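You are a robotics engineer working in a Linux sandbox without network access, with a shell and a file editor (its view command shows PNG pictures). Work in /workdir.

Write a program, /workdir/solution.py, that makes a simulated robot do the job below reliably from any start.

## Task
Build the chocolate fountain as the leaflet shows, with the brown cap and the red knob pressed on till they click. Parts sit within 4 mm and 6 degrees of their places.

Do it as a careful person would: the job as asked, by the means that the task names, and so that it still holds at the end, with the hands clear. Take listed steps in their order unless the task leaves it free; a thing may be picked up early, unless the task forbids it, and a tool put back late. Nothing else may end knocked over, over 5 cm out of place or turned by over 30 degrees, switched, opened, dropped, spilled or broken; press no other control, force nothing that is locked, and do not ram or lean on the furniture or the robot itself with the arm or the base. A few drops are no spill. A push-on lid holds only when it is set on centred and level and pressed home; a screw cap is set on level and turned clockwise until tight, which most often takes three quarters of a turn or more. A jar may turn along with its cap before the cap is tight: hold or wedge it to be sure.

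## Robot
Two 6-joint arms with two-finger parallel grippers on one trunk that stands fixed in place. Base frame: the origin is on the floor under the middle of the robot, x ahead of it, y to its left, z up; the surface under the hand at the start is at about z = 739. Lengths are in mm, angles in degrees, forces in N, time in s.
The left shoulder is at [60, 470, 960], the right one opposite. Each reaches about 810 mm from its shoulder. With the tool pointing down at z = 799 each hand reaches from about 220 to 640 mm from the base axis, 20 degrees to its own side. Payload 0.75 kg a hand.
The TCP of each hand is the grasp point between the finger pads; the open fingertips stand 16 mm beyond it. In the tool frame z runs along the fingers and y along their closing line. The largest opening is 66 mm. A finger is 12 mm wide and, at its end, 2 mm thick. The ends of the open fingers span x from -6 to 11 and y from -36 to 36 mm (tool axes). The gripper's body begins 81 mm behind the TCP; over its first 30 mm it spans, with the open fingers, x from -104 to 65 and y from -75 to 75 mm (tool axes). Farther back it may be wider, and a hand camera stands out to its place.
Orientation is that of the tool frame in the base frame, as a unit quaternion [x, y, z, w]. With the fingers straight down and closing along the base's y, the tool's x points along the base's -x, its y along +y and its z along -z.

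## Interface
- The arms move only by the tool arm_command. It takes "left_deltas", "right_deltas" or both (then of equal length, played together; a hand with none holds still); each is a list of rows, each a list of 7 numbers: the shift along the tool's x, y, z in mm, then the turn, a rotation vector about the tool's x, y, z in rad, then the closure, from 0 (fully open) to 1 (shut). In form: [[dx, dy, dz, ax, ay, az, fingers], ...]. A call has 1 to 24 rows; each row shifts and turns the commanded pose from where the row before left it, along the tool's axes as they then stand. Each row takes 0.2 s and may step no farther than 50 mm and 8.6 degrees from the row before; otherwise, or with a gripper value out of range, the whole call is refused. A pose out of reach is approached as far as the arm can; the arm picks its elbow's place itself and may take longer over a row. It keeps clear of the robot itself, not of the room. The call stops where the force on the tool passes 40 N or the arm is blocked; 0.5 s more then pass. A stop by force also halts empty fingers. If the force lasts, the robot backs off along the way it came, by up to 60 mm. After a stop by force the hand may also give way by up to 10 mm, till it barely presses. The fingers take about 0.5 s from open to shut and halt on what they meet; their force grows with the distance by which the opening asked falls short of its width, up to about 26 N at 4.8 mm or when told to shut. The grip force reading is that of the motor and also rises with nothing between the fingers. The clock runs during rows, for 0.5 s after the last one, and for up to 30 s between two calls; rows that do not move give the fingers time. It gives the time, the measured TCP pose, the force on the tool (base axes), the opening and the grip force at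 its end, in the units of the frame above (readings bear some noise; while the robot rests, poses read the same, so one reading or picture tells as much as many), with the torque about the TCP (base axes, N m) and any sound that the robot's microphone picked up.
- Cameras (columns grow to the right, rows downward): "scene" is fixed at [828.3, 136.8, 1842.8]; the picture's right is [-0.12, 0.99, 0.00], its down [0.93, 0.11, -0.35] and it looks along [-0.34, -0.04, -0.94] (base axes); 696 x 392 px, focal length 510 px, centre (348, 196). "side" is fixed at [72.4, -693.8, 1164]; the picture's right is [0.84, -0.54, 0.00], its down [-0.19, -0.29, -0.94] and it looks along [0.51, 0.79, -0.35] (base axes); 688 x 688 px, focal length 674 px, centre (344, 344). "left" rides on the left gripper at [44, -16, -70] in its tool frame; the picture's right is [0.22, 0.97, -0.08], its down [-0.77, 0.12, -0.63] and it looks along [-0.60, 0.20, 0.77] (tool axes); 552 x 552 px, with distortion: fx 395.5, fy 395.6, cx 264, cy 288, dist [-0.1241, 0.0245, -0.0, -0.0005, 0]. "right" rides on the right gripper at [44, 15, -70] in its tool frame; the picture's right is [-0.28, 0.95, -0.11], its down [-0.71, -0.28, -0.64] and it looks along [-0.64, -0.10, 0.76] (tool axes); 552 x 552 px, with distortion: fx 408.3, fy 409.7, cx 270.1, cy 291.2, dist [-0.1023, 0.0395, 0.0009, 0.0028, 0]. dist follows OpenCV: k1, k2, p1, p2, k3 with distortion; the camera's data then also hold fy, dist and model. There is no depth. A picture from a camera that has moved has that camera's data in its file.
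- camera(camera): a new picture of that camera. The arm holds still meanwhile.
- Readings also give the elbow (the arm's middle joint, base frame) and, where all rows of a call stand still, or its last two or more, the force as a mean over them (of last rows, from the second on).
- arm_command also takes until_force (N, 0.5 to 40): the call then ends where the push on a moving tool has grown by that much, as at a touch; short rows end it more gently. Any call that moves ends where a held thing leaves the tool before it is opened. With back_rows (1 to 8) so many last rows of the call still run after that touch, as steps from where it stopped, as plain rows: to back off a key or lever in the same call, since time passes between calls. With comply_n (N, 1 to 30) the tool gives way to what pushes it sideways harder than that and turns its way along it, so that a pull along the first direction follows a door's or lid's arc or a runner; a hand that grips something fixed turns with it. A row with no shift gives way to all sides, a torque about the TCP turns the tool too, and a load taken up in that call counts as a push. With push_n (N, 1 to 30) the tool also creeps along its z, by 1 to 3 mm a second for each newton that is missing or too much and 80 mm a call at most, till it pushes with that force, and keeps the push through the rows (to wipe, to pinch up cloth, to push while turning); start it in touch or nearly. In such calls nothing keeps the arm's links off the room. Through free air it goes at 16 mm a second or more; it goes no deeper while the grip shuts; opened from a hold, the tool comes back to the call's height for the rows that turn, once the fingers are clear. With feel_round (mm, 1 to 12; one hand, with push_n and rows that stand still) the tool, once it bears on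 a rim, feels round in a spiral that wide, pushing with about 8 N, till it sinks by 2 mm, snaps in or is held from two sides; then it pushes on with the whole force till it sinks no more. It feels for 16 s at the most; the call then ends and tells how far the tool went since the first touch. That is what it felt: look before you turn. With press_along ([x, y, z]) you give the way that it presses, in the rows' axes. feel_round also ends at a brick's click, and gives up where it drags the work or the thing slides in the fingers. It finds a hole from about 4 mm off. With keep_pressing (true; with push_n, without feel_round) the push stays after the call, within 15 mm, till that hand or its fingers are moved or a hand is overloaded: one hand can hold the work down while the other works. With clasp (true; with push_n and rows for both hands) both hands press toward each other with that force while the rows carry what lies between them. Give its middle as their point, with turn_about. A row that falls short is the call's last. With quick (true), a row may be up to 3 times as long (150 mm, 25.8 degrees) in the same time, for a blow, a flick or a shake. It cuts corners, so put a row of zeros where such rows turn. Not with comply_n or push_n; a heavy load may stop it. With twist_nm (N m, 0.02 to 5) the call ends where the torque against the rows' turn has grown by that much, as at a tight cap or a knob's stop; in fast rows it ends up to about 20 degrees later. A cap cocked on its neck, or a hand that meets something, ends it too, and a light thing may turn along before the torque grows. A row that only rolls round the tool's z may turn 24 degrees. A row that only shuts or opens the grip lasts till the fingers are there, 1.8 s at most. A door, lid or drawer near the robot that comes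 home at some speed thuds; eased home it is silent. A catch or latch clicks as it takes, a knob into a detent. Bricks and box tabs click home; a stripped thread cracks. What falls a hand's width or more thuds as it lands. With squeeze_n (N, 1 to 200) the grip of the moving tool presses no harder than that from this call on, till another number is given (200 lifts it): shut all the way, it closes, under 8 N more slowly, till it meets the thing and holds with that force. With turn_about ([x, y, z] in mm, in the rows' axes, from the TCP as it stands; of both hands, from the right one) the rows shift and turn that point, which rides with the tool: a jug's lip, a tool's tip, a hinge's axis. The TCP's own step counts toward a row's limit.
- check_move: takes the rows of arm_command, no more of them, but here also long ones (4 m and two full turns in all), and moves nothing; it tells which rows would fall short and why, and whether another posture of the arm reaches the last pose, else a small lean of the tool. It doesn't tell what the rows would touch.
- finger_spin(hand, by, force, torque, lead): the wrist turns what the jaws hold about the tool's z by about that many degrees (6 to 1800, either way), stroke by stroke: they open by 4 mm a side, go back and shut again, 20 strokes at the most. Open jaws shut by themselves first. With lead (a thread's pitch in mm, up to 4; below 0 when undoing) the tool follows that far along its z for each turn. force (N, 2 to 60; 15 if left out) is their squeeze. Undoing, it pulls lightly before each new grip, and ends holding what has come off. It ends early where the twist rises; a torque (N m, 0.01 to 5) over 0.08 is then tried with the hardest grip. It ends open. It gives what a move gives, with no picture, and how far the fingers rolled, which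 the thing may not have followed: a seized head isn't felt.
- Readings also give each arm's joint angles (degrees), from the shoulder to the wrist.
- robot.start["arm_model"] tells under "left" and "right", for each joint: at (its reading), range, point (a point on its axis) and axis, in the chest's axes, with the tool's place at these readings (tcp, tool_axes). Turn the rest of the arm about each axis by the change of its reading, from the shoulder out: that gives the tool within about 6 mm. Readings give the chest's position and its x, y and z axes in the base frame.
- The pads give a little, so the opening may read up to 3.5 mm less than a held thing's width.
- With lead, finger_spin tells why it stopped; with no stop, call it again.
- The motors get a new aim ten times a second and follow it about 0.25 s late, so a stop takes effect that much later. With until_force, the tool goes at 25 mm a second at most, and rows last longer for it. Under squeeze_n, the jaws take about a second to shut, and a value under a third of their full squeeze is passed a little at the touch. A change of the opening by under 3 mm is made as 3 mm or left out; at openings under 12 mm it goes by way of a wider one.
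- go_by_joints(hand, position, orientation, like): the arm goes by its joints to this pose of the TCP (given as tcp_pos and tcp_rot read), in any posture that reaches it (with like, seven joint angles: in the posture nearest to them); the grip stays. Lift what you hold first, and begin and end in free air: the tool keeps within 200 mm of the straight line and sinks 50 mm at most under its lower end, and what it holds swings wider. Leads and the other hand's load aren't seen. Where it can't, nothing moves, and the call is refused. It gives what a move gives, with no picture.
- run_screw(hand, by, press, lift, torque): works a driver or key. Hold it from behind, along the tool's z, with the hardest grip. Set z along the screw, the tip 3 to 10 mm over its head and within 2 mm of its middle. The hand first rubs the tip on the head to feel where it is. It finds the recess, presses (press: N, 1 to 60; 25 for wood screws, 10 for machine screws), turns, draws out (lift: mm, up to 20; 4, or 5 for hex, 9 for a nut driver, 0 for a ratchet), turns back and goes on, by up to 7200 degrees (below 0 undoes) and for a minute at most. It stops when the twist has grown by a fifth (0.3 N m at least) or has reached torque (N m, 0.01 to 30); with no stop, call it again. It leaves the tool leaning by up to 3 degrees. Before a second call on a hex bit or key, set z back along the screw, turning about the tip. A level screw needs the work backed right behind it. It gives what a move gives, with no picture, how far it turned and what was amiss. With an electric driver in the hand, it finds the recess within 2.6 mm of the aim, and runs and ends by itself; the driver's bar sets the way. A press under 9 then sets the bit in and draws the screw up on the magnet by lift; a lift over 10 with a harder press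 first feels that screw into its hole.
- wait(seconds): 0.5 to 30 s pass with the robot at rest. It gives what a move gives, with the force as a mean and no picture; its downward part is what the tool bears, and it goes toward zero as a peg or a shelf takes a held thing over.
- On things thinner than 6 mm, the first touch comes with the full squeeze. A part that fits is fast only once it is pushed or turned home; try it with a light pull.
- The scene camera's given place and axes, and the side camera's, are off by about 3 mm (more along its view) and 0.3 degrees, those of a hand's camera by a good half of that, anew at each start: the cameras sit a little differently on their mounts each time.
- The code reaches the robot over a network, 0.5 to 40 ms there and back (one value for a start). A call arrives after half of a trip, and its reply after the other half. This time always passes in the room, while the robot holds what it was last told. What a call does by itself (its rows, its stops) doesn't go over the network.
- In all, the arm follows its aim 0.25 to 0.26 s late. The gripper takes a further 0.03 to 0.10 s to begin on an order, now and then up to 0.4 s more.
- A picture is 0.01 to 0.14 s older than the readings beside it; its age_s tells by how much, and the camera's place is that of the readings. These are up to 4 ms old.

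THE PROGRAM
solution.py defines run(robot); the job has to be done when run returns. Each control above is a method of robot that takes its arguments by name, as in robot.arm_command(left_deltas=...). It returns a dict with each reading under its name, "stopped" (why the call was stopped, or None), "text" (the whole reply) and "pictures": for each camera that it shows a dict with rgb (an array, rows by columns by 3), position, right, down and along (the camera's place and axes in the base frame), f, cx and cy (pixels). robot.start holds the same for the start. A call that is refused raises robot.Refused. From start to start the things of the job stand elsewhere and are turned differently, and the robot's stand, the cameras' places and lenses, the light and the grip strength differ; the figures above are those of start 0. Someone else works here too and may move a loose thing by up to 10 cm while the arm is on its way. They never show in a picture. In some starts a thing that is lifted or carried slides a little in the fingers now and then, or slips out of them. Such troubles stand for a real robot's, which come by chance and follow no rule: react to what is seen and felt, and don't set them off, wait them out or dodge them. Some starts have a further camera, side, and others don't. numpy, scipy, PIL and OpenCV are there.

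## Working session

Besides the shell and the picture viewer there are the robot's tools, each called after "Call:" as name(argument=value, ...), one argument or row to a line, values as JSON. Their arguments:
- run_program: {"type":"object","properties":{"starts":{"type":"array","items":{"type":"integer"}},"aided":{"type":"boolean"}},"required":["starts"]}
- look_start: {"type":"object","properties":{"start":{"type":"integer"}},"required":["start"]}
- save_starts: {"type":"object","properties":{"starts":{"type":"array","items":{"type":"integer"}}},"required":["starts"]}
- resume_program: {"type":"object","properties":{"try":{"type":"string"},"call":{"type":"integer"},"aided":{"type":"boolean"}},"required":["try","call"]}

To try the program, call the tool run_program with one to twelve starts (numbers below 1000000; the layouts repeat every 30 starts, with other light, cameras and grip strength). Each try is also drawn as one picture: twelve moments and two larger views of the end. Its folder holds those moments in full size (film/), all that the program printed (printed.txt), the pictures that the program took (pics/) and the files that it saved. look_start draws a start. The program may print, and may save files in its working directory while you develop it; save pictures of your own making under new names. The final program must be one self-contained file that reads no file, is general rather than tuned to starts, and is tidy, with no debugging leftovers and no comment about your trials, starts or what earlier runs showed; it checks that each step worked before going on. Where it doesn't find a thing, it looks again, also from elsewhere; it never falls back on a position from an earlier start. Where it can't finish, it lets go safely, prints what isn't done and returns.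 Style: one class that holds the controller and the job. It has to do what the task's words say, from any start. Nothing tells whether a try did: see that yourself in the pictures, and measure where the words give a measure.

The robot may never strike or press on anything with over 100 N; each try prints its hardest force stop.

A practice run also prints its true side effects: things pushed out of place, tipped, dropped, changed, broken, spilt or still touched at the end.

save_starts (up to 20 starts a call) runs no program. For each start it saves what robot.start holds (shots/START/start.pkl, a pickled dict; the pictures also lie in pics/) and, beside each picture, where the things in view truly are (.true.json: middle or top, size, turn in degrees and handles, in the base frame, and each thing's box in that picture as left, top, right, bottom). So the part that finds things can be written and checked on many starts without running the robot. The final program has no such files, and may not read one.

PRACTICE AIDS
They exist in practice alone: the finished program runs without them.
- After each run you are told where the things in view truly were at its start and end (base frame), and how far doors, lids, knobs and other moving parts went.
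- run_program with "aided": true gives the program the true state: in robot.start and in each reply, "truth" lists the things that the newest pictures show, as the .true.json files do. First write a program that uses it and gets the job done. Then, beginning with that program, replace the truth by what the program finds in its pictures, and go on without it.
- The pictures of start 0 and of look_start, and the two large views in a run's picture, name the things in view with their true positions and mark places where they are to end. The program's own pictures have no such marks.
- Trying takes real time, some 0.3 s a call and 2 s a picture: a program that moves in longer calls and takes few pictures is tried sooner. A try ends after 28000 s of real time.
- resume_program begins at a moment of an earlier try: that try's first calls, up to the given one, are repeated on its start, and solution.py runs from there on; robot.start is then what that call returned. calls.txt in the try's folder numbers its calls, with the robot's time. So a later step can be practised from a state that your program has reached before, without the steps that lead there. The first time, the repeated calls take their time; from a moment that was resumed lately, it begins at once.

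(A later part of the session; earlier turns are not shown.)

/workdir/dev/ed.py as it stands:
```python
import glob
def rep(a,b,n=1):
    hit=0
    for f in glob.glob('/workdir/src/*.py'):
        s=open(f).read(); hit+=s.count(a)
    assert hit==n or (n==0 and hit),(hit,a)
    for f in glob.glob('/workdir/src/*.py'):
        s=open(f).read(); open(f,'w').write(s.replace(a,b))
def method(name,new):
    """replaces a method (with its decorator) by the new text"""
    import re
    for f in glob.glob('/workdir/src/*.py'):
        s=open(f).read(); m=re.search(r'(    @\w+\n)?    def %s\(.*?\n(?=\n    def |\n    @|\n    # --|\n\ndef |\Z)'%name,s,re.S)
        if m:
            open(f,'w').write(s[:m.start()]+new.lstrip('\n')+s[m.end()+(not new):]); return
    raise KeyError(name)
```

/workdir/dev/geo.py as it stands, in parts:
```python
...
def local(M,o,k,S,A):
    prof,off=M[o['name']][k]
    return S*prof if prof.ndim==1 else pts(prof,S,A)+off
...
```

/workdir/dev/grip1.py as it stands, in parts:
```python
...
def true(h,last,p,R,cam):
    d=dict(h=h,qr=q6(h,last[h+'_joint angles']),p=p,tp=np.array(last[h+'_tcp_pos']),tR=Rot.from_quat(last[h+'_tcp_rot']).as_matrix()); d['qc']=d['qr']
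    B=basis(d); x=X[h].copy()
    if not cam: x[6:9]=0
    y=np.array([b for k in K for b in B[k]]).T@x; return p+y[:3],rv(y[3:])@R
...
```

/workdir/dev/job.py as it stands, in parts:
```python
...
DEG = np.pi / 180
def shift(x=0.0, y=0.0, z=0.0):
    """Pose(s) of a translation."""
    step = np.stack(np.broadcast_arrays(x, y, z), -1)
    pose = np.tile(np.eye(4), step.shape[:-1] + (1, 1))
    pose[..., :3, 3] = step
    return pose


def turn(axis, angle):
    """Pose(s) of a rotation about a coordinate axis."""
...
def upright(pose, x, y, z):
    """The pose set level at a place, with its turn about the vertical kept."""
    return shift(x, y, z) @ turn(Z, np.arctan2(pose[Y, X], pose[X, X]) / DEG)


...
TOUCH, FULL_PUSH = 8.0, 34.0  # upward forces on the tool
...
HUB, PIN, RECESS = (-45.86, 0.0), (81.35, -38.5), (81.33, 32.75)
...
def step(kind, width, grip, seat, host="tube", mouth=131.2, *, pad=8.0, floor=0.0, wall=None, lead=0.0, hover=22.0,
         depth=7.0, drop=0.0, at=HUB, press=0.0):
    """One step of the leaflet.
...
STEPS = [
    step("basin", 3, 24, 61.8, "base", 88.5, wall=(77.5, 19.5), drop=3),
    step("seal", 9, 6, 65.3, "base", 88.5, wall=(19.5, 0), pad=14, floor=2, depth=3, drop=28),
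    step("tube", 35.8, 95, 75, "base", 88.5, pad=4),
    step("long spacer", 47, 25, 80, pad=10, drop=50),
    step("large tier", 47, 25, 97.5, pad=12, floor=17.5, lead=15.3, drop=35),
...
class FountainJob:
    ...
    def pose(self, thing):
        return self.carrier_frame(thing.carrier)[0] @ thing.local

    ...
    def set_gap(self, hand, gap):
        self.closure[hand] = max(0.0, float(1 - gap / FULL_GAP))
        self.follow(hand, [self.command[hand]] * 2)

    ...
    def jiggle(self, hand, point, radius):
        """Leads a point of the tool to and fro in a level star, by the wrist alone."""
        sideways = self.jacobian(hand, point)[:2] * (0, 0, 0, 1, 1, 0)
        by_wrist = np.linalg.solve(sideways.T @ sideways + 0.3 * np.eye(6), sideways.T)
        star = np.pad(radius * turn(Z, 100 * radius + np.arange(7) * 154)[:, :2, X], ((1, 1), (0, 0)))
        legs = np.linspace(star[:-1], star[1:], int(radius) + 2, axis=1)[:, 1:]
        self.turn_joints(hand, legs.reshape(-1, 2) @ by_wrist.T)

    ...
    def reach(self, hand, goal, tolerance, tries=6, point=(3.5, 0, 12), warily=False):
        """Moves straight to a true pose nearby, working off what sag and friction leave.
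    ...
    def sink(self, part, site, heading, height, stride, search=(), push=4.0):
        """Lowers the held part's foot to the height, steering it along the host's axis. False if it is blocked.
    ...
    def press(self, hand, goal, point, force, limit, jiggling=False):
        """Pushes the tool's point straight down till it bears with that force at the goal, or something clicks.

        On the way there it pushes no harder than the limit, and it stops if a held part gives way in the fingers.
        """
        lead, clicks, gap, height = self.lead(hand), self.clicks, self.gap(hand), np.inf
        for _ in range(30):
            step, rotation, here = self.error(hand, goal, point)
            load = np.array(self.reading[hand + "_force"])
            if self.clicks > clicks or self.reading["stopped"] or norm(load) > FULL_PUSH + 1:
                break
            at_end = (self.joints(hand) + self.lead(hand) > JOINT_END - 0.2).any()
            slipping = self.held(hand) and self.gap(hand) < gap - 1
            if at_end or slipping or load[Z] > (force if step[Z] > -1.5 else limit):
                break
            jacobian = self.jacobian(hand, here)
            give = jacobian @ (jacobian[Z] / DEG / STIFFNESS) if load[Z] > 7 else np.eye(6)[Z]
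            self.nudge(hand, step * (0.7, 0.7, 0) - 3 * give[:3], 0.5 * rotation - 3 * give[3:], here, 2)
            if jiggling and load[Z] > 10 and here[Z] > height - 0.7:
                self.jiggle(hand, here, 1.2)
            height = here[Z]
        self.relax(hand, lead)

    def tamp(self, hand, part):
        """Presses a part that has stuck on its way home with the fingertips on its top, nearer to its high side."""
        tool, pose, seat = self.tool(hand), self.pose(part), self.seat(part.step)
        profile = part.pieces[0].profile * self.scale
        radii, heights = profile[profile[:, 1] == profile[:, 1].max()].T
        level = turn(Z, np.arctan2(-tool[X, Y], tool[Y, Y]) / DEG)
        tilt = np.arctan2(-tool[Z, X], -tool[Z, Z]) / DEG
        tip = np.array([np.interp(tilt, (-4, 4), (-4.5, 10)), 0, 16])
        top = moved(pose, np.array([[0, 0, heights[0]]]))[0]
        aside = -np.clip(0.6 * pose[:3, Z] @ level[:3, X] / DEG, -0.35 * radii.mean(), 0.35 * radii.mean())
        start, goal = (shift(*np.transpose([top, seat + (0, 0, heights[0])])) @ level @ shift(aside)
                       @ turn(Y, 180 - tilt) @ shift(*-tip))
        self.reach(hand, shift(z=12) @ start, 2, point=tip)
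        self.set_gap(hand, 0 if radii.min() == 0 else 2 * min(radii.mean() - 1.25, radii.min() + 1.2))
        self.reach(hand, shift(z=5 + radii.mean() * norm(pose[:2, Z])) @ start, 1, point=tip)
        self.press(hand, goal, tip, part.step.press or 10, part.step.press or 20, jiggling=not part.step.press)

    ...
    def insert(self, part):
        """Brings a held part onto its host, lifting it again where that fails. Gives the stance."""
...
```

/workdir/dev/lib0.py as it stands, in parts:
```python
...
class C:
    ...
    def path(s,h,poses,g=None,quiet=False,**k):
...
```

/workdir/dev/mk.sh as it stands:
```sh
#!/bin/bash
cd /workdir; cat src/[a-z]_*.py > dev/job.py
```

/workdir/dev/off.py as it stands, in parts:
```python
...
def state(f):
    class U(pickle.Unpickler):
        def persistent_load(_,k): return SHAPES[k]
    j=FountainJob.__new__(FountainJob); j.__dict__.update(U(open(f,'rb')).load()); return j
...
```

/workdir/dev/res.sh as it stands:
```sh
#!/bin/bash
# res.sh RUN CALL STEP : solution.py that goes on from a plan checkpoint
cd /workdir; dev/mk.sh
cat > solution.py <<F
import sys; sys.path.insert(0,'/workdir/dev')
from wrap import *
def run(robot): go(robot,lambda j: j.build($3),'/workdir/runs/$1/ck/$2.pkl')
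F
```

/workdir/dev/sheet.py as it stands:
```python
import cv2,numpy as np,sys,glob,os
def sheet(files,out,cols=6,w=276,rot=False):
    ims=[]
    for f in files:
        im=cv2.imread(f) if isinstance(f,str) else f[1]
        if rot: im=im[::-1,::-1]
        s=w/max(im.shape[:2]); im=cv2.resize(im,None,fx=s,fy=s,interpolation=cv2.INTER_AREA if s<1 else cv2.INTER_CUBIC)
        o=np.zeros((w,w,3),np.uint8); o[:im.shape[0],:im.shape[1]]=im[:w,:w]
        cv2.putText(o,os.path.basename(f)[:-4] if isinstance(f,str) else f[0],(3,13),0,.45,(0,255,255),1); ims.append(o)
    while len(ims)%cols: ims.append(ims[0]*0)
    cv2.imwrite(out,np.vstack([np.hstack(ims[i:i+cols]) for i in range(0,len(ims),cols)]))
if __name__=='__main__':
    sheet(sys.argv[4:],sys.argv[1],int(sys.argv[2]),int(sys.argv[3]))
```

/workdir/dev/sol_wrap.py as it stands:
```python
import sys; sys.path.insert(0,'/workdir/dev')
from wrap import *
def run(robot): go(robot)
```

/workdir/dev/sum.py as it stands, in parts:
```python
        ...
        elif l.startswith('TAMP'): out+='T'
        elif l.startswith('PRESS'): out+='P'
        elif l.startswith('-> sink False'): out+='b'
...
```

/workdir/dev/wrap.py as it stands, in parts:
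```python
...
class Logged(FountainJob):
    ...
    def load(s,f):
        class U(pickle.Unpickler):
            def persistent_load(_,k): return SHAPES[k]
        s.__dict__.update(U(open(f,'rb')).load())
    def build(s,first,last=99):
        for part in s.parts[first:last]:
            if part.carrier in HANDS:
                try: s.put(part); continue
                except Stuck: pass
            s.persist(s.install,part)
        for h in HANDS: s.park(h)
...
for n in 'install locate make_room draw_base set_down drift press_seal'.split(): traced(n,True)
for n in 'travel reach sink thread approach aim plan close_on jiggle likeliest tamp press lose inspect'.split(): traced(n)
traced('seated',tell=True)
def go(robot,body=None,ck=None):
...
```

```bash
cd /workdir; cat >> tmp/e.py <<'E'
rep("""        lead = self.lead(hand)
        self.sink(part, site, stance.heading, spot[Z, 3] + overhang + 10, 12, (1.5, 2.5), push=8)
""","""        self.sink(part, site, stance.heading, spot[Z, 3] + overhang + 10, 12, (1.5, 2.5), push=8)
        lead = self.lead(hand)
""")
rep('DRIFT = step("short spacer", 47, 17, 74.85, "seal", 9.55, hover=12, depth=-1, press=21.0)  # presses the seal home',
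    'DRIFT = step("short spacer", 47, 13, 74.85, "seal", 9.55, floor=1, hover=12, depth=-1, press=23)  # presses the seal')
rep('step("tube", 35.8, 95, 75, "base", 88.5, pad=4),','step("tube", 35.8, 95, 75, "base", 88.5, pad=4, press=17, rock=2.5, lean=1.2),')
rep("at=HUB, press=0.0):","at=HUB, press=0.0, rock=0.0, lean=4.5):")
rep("depth=3, press=FULL_PUSH)","depth=3, press=FULL_PUSH, lean=None)",2)
rep("""    last `drop` by itself, or is pushed home with a force of up to `press`.
""","""    last `drop` by itself, or is pushed with a force of up to `press` while it is led `rock` to and fro.
    When it is home it leans by less than `lean`; without that, it has clicked.
""")
rep("square = self.clicks > part.clicks if part.step.press else pose[Z, Z] > np.cos(4.5 * DEG)","square = pose[Z, Z] > np.cos(part.step.lean * DEG) if part.step.lean else self.clicks > part.clicks")
rep("self.press(hand, goal, part.local[:3, 3], 0, site.press)","self.press(hand, goal, part.local[:3, 3], 0, site.press, site.rock)")
rep("force, limit, jiggling=False):","force, limit, rock):")
rep("""            if jiggling and load[Z] > 10 and here[Z] > height - 0.7:
                self.jiggle(hand, here, 1.2)""","""            if rock and load[Z] > 10 and here[Z] > height - 0.7:
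                self.jiggle(hand, here, rock)""")
rep("self.press(hand, goal, tip, part.step.press or 10, part.step.press or 20, jiggling=not part.step.press)","self.press(hand, goal, tip, *(10, 20, 1.2) if part.step.lean else (FULL_PUSH, FULL_PUSH, 0))")
rep('if part.kind == "basin" or not tamps_left:','if part.kind in ("basin", "tube") or not tamps_left:')
E
python3 tmp/e.py; dev/mk.sh; grep "INSTALL.*tube" runs/037_start10/log.txt runs/034_start8/log.txt runs/037_start3/log.txt; cat > dev/res2.sh <<'E'
#!/bin/bash
# res2.sh RUN CALL FIRST LAST : like res.sh, with the steps as they are now
cd /workdir; dev/mk.sh
cat > solution.py <<F
import sys; sys.path.insert(0,'/workdir/dev')
from wrap import *
def body(j):
    for p in j.parts: p.step=min((s for s in STEPS if s.kind==p.kind),key=lambda s:abs(s.seat-p.step.seat))
    j.build($3,$4)
def run(robot): go(robot,body,'/workdir/runs/$1/ck/$2.pkl')
F
E
chmod +x dev/res2.sh; n=$(grep "INSTALL.*tube" runs/037_start10/log.txt | sed 's/.*@\([0-9]*\).*/\1/'); dev/res2.sh 037_start10 $n 2 3
```

```text
runs/037_start10/log.txt:INSTALL @343 tube
runs/034_start8/log.txt:INSTALL @197 tube
runs/037_start3/log.txt:INSTALL @288 tube
```

Call:
resume_program(
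  try="037_start10",
  call=343,
  aided=true,
)

```text
start 10: the program ran to its end; ended at 608 s after 130 calls; force stops 0; side effects: none; picture: runs/038_start10/film.png
truly, at the start (base frame, mm): fountain base middle [427.0, 14.0, 785.0], turned -90.0 degrees; fountain basin middle [393.0, 235.0, 757.0], turned -104.0 degrees; shaft seal middle [602.0, 310.0, 746.0], turned -18.0 degrees; tower tube middle [591.0, 169.0, 806.0], turned -91.0 degrees; long spacer middle [652.0, 267.0, 757.0], turned 7.0 degrees; large tier middle [545.0, -262.0, 755.0], turned -87.0 degrees; short spacer middle [440.0, 393.0, 753.0], turned -12.0 degrees; medium tier middle [335.0, -230.0, 755.0], turned -7.0 degrees; short spacer middle [396.0, 439.0, 753.0], turned -29.0 degrees; small tier middle [500.0, -393.0, 755.0], turned -130.0 degrees; tower crown middle [362.0, -385.0, 753.0], turned -100.0 degrees; white auger middle [795.0, 403.0, 830.0], turned 5.0 degrees; auger guide middle [304.0, -99.0, 755.0], turned -167.0 degrees; skewer cup middle [744.0, -364.0, 774.0], turned -69.0 degrees; auger cap middle [530.0, -92.0, 751.0], turned -161.0 degrees; switch knob middle [431.0, -291.0, 749.0], turned 124.0 degrees
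truly, at the end (base frame, mm): fountain base middle [427.0, 14.0, 785.0], turned -90.0 degrees; fountain basin middle [426.0, 59.0, 818.0], turned -99.0 degrees; shaft seal middle [427.0, 60.0, 811.0], turned -53.0 degrees; tower tube middle [428.0, 59.0, 881.0], turned -112.0 degrees; long spacer middle [652.0, 267.0, 757.0], turned 7.0 degrees; large tier middle [545.0, -262.0, 755.0], turned -87.0 degrees; short spacer middle [358.0, 179.0, 753.0], turned -9.0 degrees; medium tier middle [335.0, -230.0, 755.0], turned -7.0 degrees; short spacer middle [396.0, 439.0, 753.0], turned -29.0 degrees; small tier middle [500.0, -393.0, 755.0], turned -130.0 degrees; tower crown middle [362.0, -385.0, 753.0], turned -100.0 degrees; white auger middle [795.0, 403.0, 830.0], turned 5.0 degrees; auger guide middle [304.0, -99.0, 755.0], turned -167.0 degrees; skewer cup middle [744.0, -364.0, 774.0], turned -69.0 degrees; auger cap middle [530.0, -92.0, 751.0], turned -161.0 degrees; switch knob middle [431.0, -291.0, 749.0], turned 124.0 degrees
The tube: it doesn't go home.
CHECK off 508.2 0 auger tilt 0.5 1 seal unseen clicks 0
```

```bash
cd /workdir; d=$(ls -d runs/038*); awk '/PRESS/{c++} c>=1' $d/log.txt | cut -c1-130 | head -40
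```

```text
  PRESS @384 left [420.1  58.3 910. ] [37.9  0.1 90.8] 0 17 2.50
   #385 t496 l 2r [424.9  59.5 916.7] F [ 3.3 -1.9 -1.7] gap 34.5 32.8   
   #386 t496 l 2r [424.7  59.6 916.1] F [ 3.9 -4.1  2.3] gap 34.2 33.1   
   #387 t497 l 2r [424.5  59.7 916. ] F [ 4.4 -4.4  2.4] gap 34.2 32.8   
   #388 t498 l 2r [424.4  59.5 915.9] F [ 3.5 -2.5  4.1] gap 34.2 32.9   
   #389 t499 l 2r [424.4  59.7 915.9] F [ 2.3 -3.1  6.6] gap 34.2 33.1   
   #390 t500 l 2r [424.   60.2 916. ] F [ 3.3 -3.5  6.2] gap 34.2 33.1   
   #391 t501 l 2r [423.6  60.7 916. ] F [ 1.5 -1.7  4.6] gap 34.2 32.6   
   #392 t502 l 2r [423.5  60.9 916.1] F [ 3.8 -5.8  8.7] gap 34.2 33.2   
   #393 t504 l 5r [422.5  61.8 916.2] F [ 5.7 -6.5 10.4] gap 34.2 32.6   
   #394 t505 l 6r [423.7  60.4 915.5] F [-0.4  0.3 14.5] gap 34.2 33.0   
  JIGGLE @394 left [422.9  55.6 816.7] 2.50
   #395 t511 l 24r [423.6  60.4 915.3] F [ 0.   0.1 15.8] gap 34.2 32.8   
   #396 t512 l 4r [423.7  60.4 915.2] F [-0.1 -0.5 16.6] gap 34.2 33.1   
   #397 t513 l 4r [423.8  60.2 915. ] F [-1.   0.5 19.8] gap 34.2 33.5   
  JIGGLE @397 left [421.9  57.5 815.6] 2.50
   #398 t519 l 24r [423.8  60.2 914.8] F [ 1.1 -1.9 22.7] gap 34.2 33.0   
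   #399 t520 l 3r [423.2  60.5 915.4] F [ 1.6 -3.  -3.7] gap 34.2 33.4   
  -> thread True
   #400 t521 l 3r [423.3  60.6 915.4] F [ 1.5 -2.2 -2.9] gap 34.2 33.0   
   #401 t522 l 2r [423.7  62.  914.9] F [ 1.3  0.3 -3.1] gap 50.2 0.2   
  REACH @401 left [404.2  77.5 964.2] 10 2
   #402 t524 l 7r [408.2  77.4 970.2] F [ 4.4 -4.8  0. ] gap 50.2 0.1   
  SEATED @402 tube (right, left)
   #403 look r: base 0.89 sh0.20 sp0 su0 [-0.  0. -0.] [0. 0.]
   #404 look l: base 0.90 sh0.15 sp1 su1 [0.3 0.  0.2] [ 0.  -0.1]
  LIKELIEST @404 tube ((base, [420.7  58.  815.6], (1.20, 1.50, 1.50, 0)), (base, [420.   59.  815.8], (1.50, 2, 5, 0)), (base, [4
  -> likeliest 0.83
  -> seated False
  TRUE tube [-1.   1.4 75.2] tilt 2 yaw 17 est [-2.2  1.  75.7] tilt 1.9
  STUCK in put it doesn't go home
  STUCK in install it doesn't go home
INSTALL @404 tube
  INSPECT @404 tube
  TRAVEL @404 right [  7.3 -29.5 127.3   2.2  79.2   3.1] 66.00
   #405 t530 r 22r [ 269.4 -433.7 1017.5] F [2.2 1.1 1.7] gap 66.1 0.1   
  TRAVEL @405 left [-47.4  26.3  71.8  -2.7  65.7   1. ] 49.80
   #406 t531 l 5r [414.9  66.8 975.5] F [-5.2  4.4 -2. ] gap 50.2 0.0   
  TRAVEL @406 right [53.8 13.6 83.4  4.2 60.  -6.8] 66.00
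   #407 t535 r 15r [ 346.2  -59.5 1024.7] F [-2.5 -4.9 -2.3] gap 66.1 0.0   
```

```bash
cd /workdir; d=$(ls -d runs/038*); awk '/PRESS/{c++} c>=2' $d/log.txt | cut -c1-100 | head -30; python3 - <<'E'
import sys; sys.path.insert(0,'dev')
from off import *
for f in ['037_start10/ck/343.pkl']+['038_start10/ck/'+x for x in sorted(__import__('os').listdir('runs/038_start10/ck'))]+['038_start10/end.pkl']:
    j=state('runs/'+f); print(f,[(t['name'],t['centre'],t['tilt'],t['foot_top_z']) for t in j.truth if t['name'] in('shaft seal','fountain basin','tower tube')])
E
```

```text
  PRESS @455 left [425.6  53.4 911.3] [24.6 -0.  97.1] 0 17 2.50
   #456 t580 l 2r [431.2  53.1 918.2] F [-3.7  3.9  2. ] gap 34.5 33.5   
   #457 t580 l 2r [431.4  52.9 918.2] F [-3.9  3.5  4.3] gap 34.5 33.0   
   #458 t581 l 2r [431.2  52.2 916.6] F [-5.9  4.9  4.4] gap 34.5 33.4   
   #459 t582 l 2r [431.4  52.  916.5] F [-4.2  3.9  7.5] gap 34.5 33.2   
   #460 t584 l 4r [431.5  52.  916.5] F [-1.6  0.5 11. ] gap 34.5 33.2   
   #461 t585 l 4r [429.9  53.6 915.5] F [-5.5  4.7 13.4] gap 34.5 33.0   
  JIGGLE @461 left [420.3  58.  816.4] 2.50
   #462 t590 l 24r [430.   53.4 915.3] F [-2.   1.6 14.5] gap 34.5 33.3   
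   #463 t591 l 3r [430.1  53.4 915.2] F [-6.6  7.5 17.3] gap 34.5 33.0   
   #464 t592 l 3r [429.8  53.3 915.5] F [ 2.4 -2.   4.5] gap 34.5 33.1   
  -> thread True
   #465 t594 l 3r [429.4  53.8 915.5] F [-4.9  4.7  1.5] gap 34.5 33.1   
   #466 t595 l 2r [429.2  53.2 915.4] F [-3.3  3.8  0.4] gap 49.3 0.1   
  REACH @466 left [419.6  59.8 969.6] 10 2
   #467 t597 l 7r [421.2  61.7 959.7] F [ 0.3 -0.5 -2.5] gap 49.3 0.1   
   #468 t598 l 2r [424.6  58.3 972.2] F [-1.9  1.9 -3.2] gap 49.3 0.0   
  SEATED @468 tube (right, left)
   #469 look r: base 0.80 sh0.56 sp0 su0 [ 0.  0. -0.] [ 0. -0.]
   #470 look l: base 0.90 sh0.20 sp1 su0 [ 0.1 -0.   0. ] [-0. -0.]
  LIKELIEST @470 tube ((base, [420.7  58.  815.5], (1.20, 1.50, 1.50, 0)), (base, [417.3  61.6 815.7
  -> likeliest 0.81
  -> seated True
  TRUE tube [ 1.  -0.6 75.1] tilt 1 yaw 14 est [ 0.6 -0.8 75.5] tilt 1.2
  TRUE tube [ 1.  -0.6 75.1] tilt 1 yaw 14 est [ 0.6 -0.8 75.5] tilt 1.2
  TRAVEL @470 left [ -7.3 -29.3 127.3  -1.5  80.7  -9.1] 66.00
   #471 t603 l 20r [ 264.8  436.3 1016.5] F [ 3.2 -0.9  2.1] gap 66.1 0.0   
  TRAVEL @471 right [  7.3 -29.5 127.3   2.2  79.1   3.1] 66.00
   #472 t608 r 24r [ 269.3 -434.9 1017.5] F [2.9 0.9 1.4] gap 66.1 0.0   
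END calls 472 t 608.3
037_start10/ck/343.pkl [('fountain basin', [426.0, 59.0, 818.0], 0, [802.0, 835.0]), ('shaft seal', [426.0, 60.0, 812.0], 2, [806.0, 817.0]), ('tower tube', [591.0, 169.0, 806.0], 0, [741.0, 871.0])]
038_start10/ck/343.pkl [('fountain basin', [426.0, 59.0, 818.0], 0, [802.0, 835.0]), ('shaft seal', [426.0, 60.0, 812.0], 2, [806.0, 817.0]), ('tower tube', [591.0, 169.0, 806.0], 0, [741.0, 871.0])]
038_start10/ck/358.pkl [('fountain basin', [426.0, 59.0, 818.0], 0, [802.0, 835.0]), ('shaft seal', [426.0, 60.0, 812.0], 2, [806.0, 817.0]), ('tower tube', [592.0, 169.0, 843.0], 0, [778.0, 908.0])]
038_start10/ck/404.pkl [('fountain basin', [426.0, 59.0, 818.0], 0, [802.0, 835.0]), ('shaft seal', [426.0, 60.0, 811.0], 2, [806.0, 817.0]), ('tower tube', [425.0, 61.0, 881.0], 2, [815.0, 947.0])]
038_start10/ck/409.pkl [('fountain basin', [426.0, 59.0, 818.0], 0, [802.0, 835.0]), ('shaft seal', [426.0, 60.0, 811.0], 2, [806.0, 817.0]), ('tower tube', [425.0, 61.0, 881.0], 2, [815.0, 947.0])]
038_start10/ck/428.pkl [('fountain basin', [426.0, 59.0, 818.0], 0, [802.0, 835.0]), ('shaft seal', [426.0, 60.0, 811.0], 2, [806.0, 817.0]), ('tower tube', [425.0, 61.0, 918.0], 3, [851.0, 985.0])]
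038_start10/end.pkl [('fountain basin', [426.0, 59.0, 818.0], 0, [802.0, 835.0]), ('shaft seal', [427.0, 60.0, 811.0], 1, [806.0, 817.0]), ('tower tube', [428.0, 59.0, 881.0], 1, [815.0, 947.0])]
```

```bash
cd /workdir; cat > tmp/e.py <<'E'
import sys; sys.path.insert(0,'dev')
from ed import *
rep('pad=4, press=17, rock=2.5, lean=1.2),','pad=4, lean=1.0),')
rep("press=0.0, rock=0.0, lean=4.5):","press=0.0, lean=4.5):")
rep("""    last `drop` by itself, or is pushed with a force of up to `press` while it is led `rock` to and fro.
    When it is home it leans by less than `lean`; without that, it has clicked.
""","""    last `drop` by itself, or is pushed with a force of up to `press`. When it is home it leans by less
    than `lean`; without that, it has clicked.
""")
rep("self.press(hand, goal, part.local[:3, 3], 0, site.press, site.rock)","self.press(hand, goal, part.local[:3, 3], 0, site.press)")
rep("force, limit, rock):","force, limit, rock=0.0):")
rep("On the way there it pushes no harder than the limit, and it stops if a held part gives way in the fingers.","""On the way there it pushes no harder than the limit, and jiggles by the radius `rock` where it sticks.
        It stops if a held part gives way in the fingers.""")
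rep("(FULL_PUSH, FULL_PUSH, 0))","(FULL_PUSH, FULL_PUSH))")
rep('''            if part.kind in ("basin", "tube") or not tamps_left:
                return False
            self.tamp(stance.hand, part)
''','''            if part.kind == "basin" or not tamps_left:
                return False
            (self.straighten if part.kind == "tube" else self.tamp)(part, stance)
''')
rep('''    def tamp(self, hand, part):
        """Presses a part that has stuck on its way home with the fingertips on its top, nearer to its high side."""
        tool, pose, seat = self.tool(hand), self.pose(part), self.seat(part.step)
''','''    def straighten(self, tube, stance):
        """Takes the leaning tube again and rights it under pressure, so that its flange levels the seal."""
        hand, pose, pad = stance.hand, self.pose(tube), (3.5, 0, tube.step.pad)
        leaning = pose @ inv(upright(pose, *pose[:3, 3]))
        self.reach(hand, leaning @ shift(*pose[:3, 3]) @ turn(Z, stance.heading) @ stance.grip, 1.0, point=pad)
        self.set_gap(hand, 0)
        self.press(hand, shift(z=-4) @ inv(leaning) @ self.tool(hand), pad, 0, 20)

    def tamp(self, part, stance):
        """Presses a part that has stuck on its way home with the fingertips on its top, nearer to its high side."""
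        hand = stance.hand
        tool, pose, seat = self.tool(hand), self.pose(part), self.seat(part.step)
''')
rep('''        self.reach(hand, leaning @ shift(*pose[:3, 3]) @ turn(Z, stance.heading) @ stance.grip, 1.0, point=pad)
''','''        grasp = leaning @ shift(*pose[:3, 3]) @ turn(Z, stance.heading) @ stance.grip
        self.set_gap(hand, FULL_GAP)
        for back in (20, 0):
            self.reach(hand, grasp @ shift(z=-back), 1 + back / 10, point=pad)
''')
E
python3 tmp/e.py; dev/res2.sh 037_start10 343 2 3
```

```text
(no output)
```

Call:
resume_program(
  try="037_start10",
  call=343,
  aided=true,
)

```text
start 10: the program ran to its end; ended at 527 s after 70 calls; force stops 0; side effects: none; picture: runs/039_start10/film.png
truly, at the start (base frame, mm): fountain base middle [427.0, 14.0, 785.0], turned -90.0 degrees; fountain basin middle [393.0, 235.0, 757.0], turned -104.0 degrees; shaft seal middle [602.0, 310.0, 746.0], turned -18.0 degrees; tower tube middle [591.0, 169.0, 806.0], turned -91.0 degrees; long spacer middle [652.0, 267.0, 757.0], turned 7.0 degrees; large tier middle [545.0, -262.0, 755.0], turned -87.0 degrees; short spacer middle [440.0, 393.0, 753.0], turned -12.0 degrees; medium tier middle [335.0, -230.0, 755.0], turned -7.0 degrees; short spacer middle [396.0, 439.0, 753.0], turned -29.0 degrees; small tier middle [500.0, -393.0, 755.0], turned -130.0 degrees; tower crown middle [362.0, -385.0, 753.0], turned -100.0 degrees; white auger middle [795.0, 403.0, 830.0], turned 5.0 degrees; auger guide middle [304.0, -99.0, 755.0], turned -167.0 degrees; skewer cup middle [744.0, -364.0, 774.0], turned -69.0 degrees; auger cap middle [530.0, -92.0, 751.0], turned -161.0 degrees; switch knob middle [431.0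, -291.0, 749.0], turned 124.0 degrees
truly, at the end (base frame, mm): fountain base middle [427.0, 14.0, 785.0], turned -90.0 degrees; fountain basin middle [426.0, 59.0, 818.0], turned -99.0 degrees; shaft seal middle [426.0, 60.0, 811.0], turned -52.0 degrees; tower tube middle [427.0, 59.0, 881.0], turned -109.0 degrees; long spacer middle [652.0, 267.0, 757.0], turned 7.0 degrees; large tier middle [545.0, -262.0, 755.0], turned -87.0 degrees; short spacer middle [358.0, 179.0, 753.0], turned -9.0 degrees; medium tier middle [335.0, -230.0, 755.0], turned -7.0 degrees; short spacer middle [396.0, 439.0, 753.0], turned -29.0 degrees; small tier middle [500.0, -393.0, 755.0], turned -130.0 degrees; tower crown middle [362.0, -385.0, 753.0], turned -100.0 degrees; white auger middle [795.0, 403.0, 830.0], turned 5.0 degrees; auger guide middle [304.0, -99.0, 755.0], turned -167.0 degrees; skewer cup middle [744.0, -364.0, 774.0], turned -69.0 degrees; auger cap middle [530.0, -92.0, 751.0], turned -161.0 degrees; switch knob middle [431.0, -291.0, 749.0], turned 124.0 degrees
CHECK off 508.2 0 auger tilt 1.3 0 basin unseen clicks 0
```

```bash
cd /workdir; d=$(ls -d runs/039*); awk '/SEATED/{c++} c>=1' $d/log.txt | grep -v "look\|LIKEL\|likel\|SEATED\|REACH"| cut -c1-90 | head -60
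```

```text
  -> seated False
  TRUE tube [-2.   0.4 75.2] tilt 2 yaw 16 est [-1.9  0.6 75.6] tilt 2.0
   #388 t494 l 2r [408.9  77.  967.8] F [ 4.  -5.3 -0.1] gap 66.1 0.0   
   #389 t496 l 5r [417.5  68.1 935.4] F [-4.2  5.1  0.2] gap 66.1 0.0   
   #390 t496 l 1r [421.9  65.6 936.4] F [-3.6  4.4  0. ] gap 66.1 0.0   
   #391 t497 l 3r [423.9  58.8 918. ] F [-3.3  5.5  0.1] gap 66.1 0.0   
   #392 t498 l 1r [424.5  57.6 916.8] F [-4.2  5.1  0.1] gap 66.1 0.0   
   #393 t499 l 1r [425.9  58.9 917.1] F [-3.8  5.4 -0.5] gap 66.1 0.0   
   #394 t500 l 1r [425.4  58.3 917. ] F [-3.   3.7  1.1] gap 66.1 0.1   
   #395 t501 l 2r [425.   58.  917.1] F [-1.6  2.6  0.4] gap 34.2 33.2   
  PRESS @395 left [422.5  55.1 911.4] (3.50, 0, 4) 0 20
   #396 t502 l 2r [426.   56.5 917.4] F [-6.4  7.7  2.8] gap 34.2 33.0   
   #397 t503 l 2r [427.1  55.2 916.9] F [-6.9  8.5  5. ] gap 34.2 32.7   
   #398 t504 l 2r [427.8  54.9 916.7] F [-4.9  6.8  5.7] gap 34.2 32.3   
   #399 t504 l 2r [428.3  54.6 916.5] F [-6.2  7.7  7.7] gap 34.2 33.5   
   #400 t506 l 4r [428.3  53.8 916.5] F [-4.1  4.6 10.4] gap 34.2 32.8   
   #401 t507 l 4r [428.2  54.  916.2] F [-1.8  2.4 12.1] gap 34.2 32.8   
   #402 t508 l 4r [427.7  54.8 915.8] F [-1.3  2.9 14.9] gap 34.2 32.8   
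   #403 t510 l 4r [427.1  55.7 915.2] F [-0.5  0.6 18.3] gap 34.2 33.1   
   #404 t511 l 4r [427.2  55.7 915. ] F [-2.6  2.  19.8] gap 34.2 32.9   
   #405 t512 l 4r [427.   56.2 913.8] F [-1.7  1.4 22.9] gap 34.5 32.4   
   #406 t514 l 3r [426.9  56.  914.1] F [ 0.  -0.9  3. ] gap 34.2 33.5   
   #407 t515 l 2r [427.3  56.  914.2] F [-0.3  0.8 -0.4] gap 50.2 0.1   
   #408 t517 l 7r [412.2  70.1 962.1] F [ 3.9 -5.2  0.4] gap 50.2 0.0   
  -> seated True
  TRUE tube [ 0.  -0.6 75.2] tilt 0 yaw 17 est [-0.7 -0.4 74.8] tilt 0.5
  TRUE tube [ 0.  -0.6 75.2] tilt 0 yaw 17 est [-0.7 -0.4 74.8] tilt 0.5
  TRAVEL @410 left [ -7.3 -29.3 127.2  -1.5  80.7  -9.1] 66.00
   #411 t521 l 17r [ 266.7  438.1 1015.2] F [ 3.4 -1.   1.7] gap 66.1 0.2   
  TRAVEL @411 right [  7.3 -29.5 127.3   2.2  79.2   3. ] 66.00
   #412 t527 r 24r [ 270.  -433.8 1018. ] F [3.2 1.8 1.8] gap 66.1 0.1   
END calls 412 t 526.6
```

```bash
cd /workdir; for d in runs/0[23]*_start*; do if grep -q "between the fingers\|stayed behind\|shifted in" $d/printed.txt 2>/dev/null; then echo "$(basename $d): $(grep -h "between the fingers\|stayed behind\|shifted in" $d/printed.txt | tr '\n' ' ' | cut -c1-140)"; fi; done; ls shots | tr '\n' ' '
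```

```text
021_start5: job.Stuck: it is not between the fingers 
028_start24: job.Stuck: it is not between the fingers 
031_start4: The short spacer: it is not between the fingers. 
033_start1: The seal: it is not between the fingers. The seal: it is not between the fingers. The seal: it is not between the fingers. The seal: it is n
033_start24: The small tier: it is not between the fingers. 
034_start20: The cup: it is not between the fingers. 
034_start26: The seal: it is not between the fingers. 
035_start23: The basin: it is not between the fingers. 
035_start25: The basin: it is not between the fingers. 
036_start45: The large tier: it is not between the fingers. 
0 1 10 11 12 13 14 15 16 17 18 19 2 20 21 22 23 24 25 26 27 28 29 3 30 31 32 33 34 35 36 37 38 39 4 5 6 7 8 9 
```

Call:
save_starts(
  starts=[900,901,902,903,904,905,906,907,908,909,910,911,912,913,914,915,916,917,918,919],
)

```text
shots/900: start.pkl, pics/000_scene.true.json, pics/000_right.true.json, pics/000_left.true.json, pics/000_side.true.json
shots/901: start.pkl, pics/000_scene.true.json, pics/000_right.true.json, pics/000_left.true.json, pics/000_side.true.json
shots/902: start.pkl, pics/000_scene.true.json, pics/000_right.true.json, pics/000_left.true.json, pics/000_side.true.json
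shots/903: start.pkl, pics/000_scene.true.json, pics/000_right.true.json, pics/000_left.true.json, pics/000_side.true.json
shots/904: start.pkl, pics/000_scene.true.json, pics/000_right.true.json, pics/000_left.true.json, pics/000_side.true.json
shots/905: start.pkl, pics/000_scene.true.json, pics/000_right.true.json, pics/000_left.true.json, pics/000_side.true.json
shots/906: start.pkl, pics/000_scene.true.json, pics/000_right.true.json, pics/000_left.true.json, pics/000_side.true.json
shots/907: start.pkl, pics/000_scene.true.json, pics/000_right.true.json, pics/000_left.true.json, pics/000_side.true.json
shots/908: start.pkl, pics/000_scene.true.json, pics/000_right.true.json, pics/000_left.true.json, pics/000_side.true.json
shots/909: start.pkl, pics/000_scene.true.json, pics/000_right.true.json, pics/000_left.true.json, pics/000_side.true.json
shots/910: start.pkl, pics/000_scene.true.json, pics/000_right.true.json, pics/000_left.true.json, pics/000_side.true.json
shots/911: start.pkl, pics/000_scene.true.json, pics/000_right.true.json, pics/000_left.true.json, pics/000_side.true.json
shots/912: start.pkl, pics/000_scene.true.json, pics/000_right.true.json, pics/000_left.true.json, pics/000_side.true.json
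shots/913: start.pkl, pics/000_scene.true.json, pics/000_right.true.json, pics/000_left.true.json, pics/000_side.true.json
shots/914: start.pkl, pics/000_scene.true.json, pics/000_right.true.json, pics/000_left.true.json, pics/000_side.true.json
shots/915: start.pkl, pics/000_scene.true.json, pics/000_right.true.json, pics/000_left.true.json, pics/000_side.true.json
shots/916: start.pkl, pics/000_scene.true.json, pics/000_right.true.json, pics/000_left.true.json, pics/000_side.true.json
shots/917: start.pkl, pics/000_scene.true.json, pics/000_right.true.json, pics/000_left.true.json, pics/000_side.true.json
shots/918: start.pkl, pics/000_scene.true.json, pics/000_right.true.json, pics/000_left.true.json, pics/000_side.true.json
shots/919: start.pkl, pics/000_scene.true.json, pics/000_right.true.json, pics/000_left.true.json, pics/000_side.true.json
```

```bash
cd /workdir; python3 - <<'E'
import json,glob,collections
bad=[];n=0
for f in sorted(glob.glob('shots/*/pics/000_scene.true.json')):
    T=json.load(open(f)); T=T if isinstance(T,list) else T.get('things',T)
    for t in T:
        n+=1
        if t.get('tilt',0)>3 and 'auger' not in t['name'] and 'leaf' not in t['name']: bad.append((f.split('/')[1],t['name'],t['tilt']))
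print(n,bad[:20])
for s in (0,30,900,10,910):
    T=json.load(open(f'shots/{s}/pics/000_scene.true.json')); T=T if isinstance(T,list) else T.get('things',T)
    print(s,[(t['name'][:9],t['centre'][:2]) for t in T[:4]],T[0]['yaw'])
E
for r in 034_start20 034_start26 035_start23 035_start25 033_start24 031_start4; do n=$(grep -n "LOSE.*between" runs/$r/log.txt | head -1 | cut -d: -f1); echo $r; sed -n "$((n-7)),$((n))p" runs/$r/log.txt | grep -v look | cut -c1-150; done
```

```text
960 []
0 [('fountain ', [491.0, 108.0]), ('fountain ', [398.0, 323.0]), ('shaft sea', [386.0, 601.0]), ('tower tub', [534.0, 437.0])] -77.0
30 [('fountain ', [491.0, 108.0]), ('fountain ', [398.0, 323.0]), ('shaft sea', [386.0, 601.0]), ('tower tub', [534.0, 437.0])] -77.0
900 [('fountain ', [491.0, 109.0]), ('fountain ', [398.0, 324.0]), ('shaft sea', [386.0, 601.0]), ('tower tub', [534.0, 437.0])] -77.0
10 [('fountain ', [427.0, 14.0]), ('fountain ', [393.0, 235.0]), ('shaft sea', [602.0, 310.0]), ('tower tub', [591.0, 169.0])] -90.0
910 [('fountain ', [427.0, 14.0]), ('fountain ', [393.0, 235.0]), ('shaft sea', [602.0, 310.0]), ('tower tub', [591.0, 169.0])] -90.0
034_start20
   #829 t1014 r 1r [ 626.3 -274.4  794.2] F [-5.7 -1.6  1.9] gap 65.7 0.0   
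   #830 t1015 r 1r [ 626.  -273.6  795.6] F [-6.3 -0.9  1.9] gap 65.7 0.1   
  CLOSE_ON @830 right cup
   #831 t1016 r 2r [ 626.5 -274.3  795.8] F [-6.  -1.7  0.5] gap 40.7 24.3   
  REACH @832 right [ 624.6 -269.5  832.9] 8 2
   #833 t1018 r 5r [ 626.1 -274.9  827.8] F [-2.4 -0.7  0.9] gap 0.0 19.4  stopped in row 5 (right hand): the held thing left the tool; the commanded 
  LOSE @833 cup it is not between the fingers
034_start26
SET_DOWN @109 seal [410.  100.  739.9]
  TRAVEL @109 left [-48.1  42.4  76.   -3.   59.6  -0.1]
   #110 t163 l 11r [397.   80.6 798.7] F [ 1.5 -1.6 -1.9] gap 7.1 26.7   
  SINK @111 seal seal -48 749.91 12 push=8
    aim [ 2.1 -1.4] [ 1.9 -4.1 -0. ] over entry 30.2 seat 30.2
   #112 t164 l 4r [397.5  81.3 798.8] F [-0.6  1.2  0.3] gap 0.0 22.5  stopped in row 1 (left hand): the held thing left the tool; the commanded pose 
  LOSE @112 seal it is not between the fingers
035_start23
   #51 t85 l 1r [402.3 239.5 774.4] F [-4.2  3.2  1.6] gap 29.1 0.1   
   #52 t86 l 1r [401.9 238.6 774.8] F [-4.3  3.5  0.8] gap 29.1 0.1   
  CLOSE_ON @52 left basin
   #53 t87 l 2r [402.2 238.7 775. ] F [-2.7  0.3  1.4] gap 3.9 32.9   
  REACH @54 left [407.5 243.8 811.5] 8 2
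   #55 t89 l 5r [400.3 238.8 807.6] F [ 0.9 -1.8  0.5] gap 0.0 25.1  stopped in row 5 (left hand): the held thing left the tool; the commanded pose is
  LOSE @55 basin it is not between the fingers
035_start25
  REACH @52 left [439.6 319.6 801.1] 8 2
   #53 t88 l 5r [437.4 317.4 795.1] F [ 4.1 -0.5 -5.6] gap 2.6 31.0   
  TRUE basin [-61.  204.1  27.2] tilt 2 yaw 28 est [-61.9 203.9  26.7] tilt 1.5
PUT @54 basin
  TRAVEL @54 left [-34.2  39.   68.2 -19.6  64.1 -19.9] 17
   #55 t90 l 15r [476.9 229.  916.8] F [-0.4  0.7 -0.4] gap 0.0 24.8  stopped in row 8 (left hand): the held thing left the tool; the commanded pose i
  LOSE @55 basin it is not between the fingers
033_start24
031_start4sed: invalid option -- '7'
Usage: sed [OPTION]... {script-only-if-no-other-script} [input-file]...

  -n, --quiet, --silent
                 suppress automatic printing of pattern space
      --debug
                 annotate program execution
  -e script, --expression=script
                 add the script to the commands to be executed
  -f script-file, --file=script-file
                 add the contents of script-file to the commands to be executed
  --follow-symlinks
                 follow symlinks when processing in place
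  -i[SUFFIX], --in-place[=SUFFIX]
                 edit files in place (makes backup if SUFFIX supplied)
  -l N, --line-length=N
                 specify the desired line-wrap length for the 'l' command
  --posix
                 disable all GNU extensions.
  -E, -r, --regexp-extended
                 use extended regular expressions in the script
                 (for portability use POSIX -E).
  -s, --separate
                 consider files as separate rather than as a single,
                 continuous long stream.
      --sandbox
                 operate in sandbox mode (disable e/r/w commands).
  -u, --unbuffered
                 load minimal amounts of data from the input files and flush
                 the output buffers more often
  -z, --null-data
                 separate lines by NUL characters
      --help     display this help and exit
      --version  output version information and exit

If no -e, --expression, -f, or --file option is given, then the first
non-option argument is taken as the sed script to interpret.  All
remaining arguments are names of input files; if no input files are
specified, then the standard input is read.

GNU sed home page: <https://www.gnu.org/software/sed/>.
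General help using GNU software: <https://www.gnu.org/gethelp/>.
sed: invalid option -- '7'
Usage: sed [OPTION]... {script-only-if-no-other-script} [input-file]...

  -n, --quiet, --silent
                 suppress automatic printing of pattern space
      --debug
                 annotate program execution
  -e script, --expression=script
                 add the script to the commands to be executed
  -f script-file, --file=script-file
                 add the contents of script-file to the commands to be executed
  --follow-symlinks
                 follow symlinks when processing in place
  -i[SUFFIX], --in-place[=SUFFIX]
                 edit files in place (makes backup if SUFFIX supplied)
  -l N, --line-length=N
                 specify the desired line-wrap length for the 'l' command
  --posix
                 disable all GNU extensions.
  -E, -r, --regexp-extended
                 use extended regular expressions in the script
                 (for portability use POSIX -E).
  -s, --separate
                 consider files as separate rather than as a single,
                 continuous long stream.
      --sandbox
                 operate in sandbox mode (disable e/r/w commands).
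  -u, --unbuffered
                 load minimal amounts of data from the input files and flush
                 the output buffers more often
  -z, --null-data
                 separate lines by NUL characters
      --help     display this help and exit
      --version  output version information and exit

If no -e, --expression, -f, or --file option is given, then the first
non-option argument is taken as the sed script to interpret.  All
remaining arguments are names of input files; if no input files are
specified, then the standard input is read.

GNU sed home page: <https://www.gnu.org/software/sed/>.
General help using GNU software: <https://www.gnu.org/gethelp/>.
```

```bash
cd /workdir; dev/mk.sh; cp dev/sol_wrap.py solution.py; sed -i "s/jiggle likeliest tamp press/jiggle likeliest tamp straighten press/" dev/wrap.py; python3 - <<'E'
s=open('/workdir/dev/sum.py').read()
s=s.replace("        elif l.startswith('PRESS')","        elif l.startswith('STRAIGHTEN'): out+='S'\n        elif l.startswith('MOVED') and l[:16]==kind: pass\n        elif l.startswith('PRESS')")
s=s.replace("[:70])\n","[:70]); kind=l[:16]\n")
open('/workdir/dev/sum.py','w').write(s)
E
df -h /workdir | tail -1; du -sh runs
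```

```text
/dev/vda        252G   36G   46G  44% /
34G	runs
```

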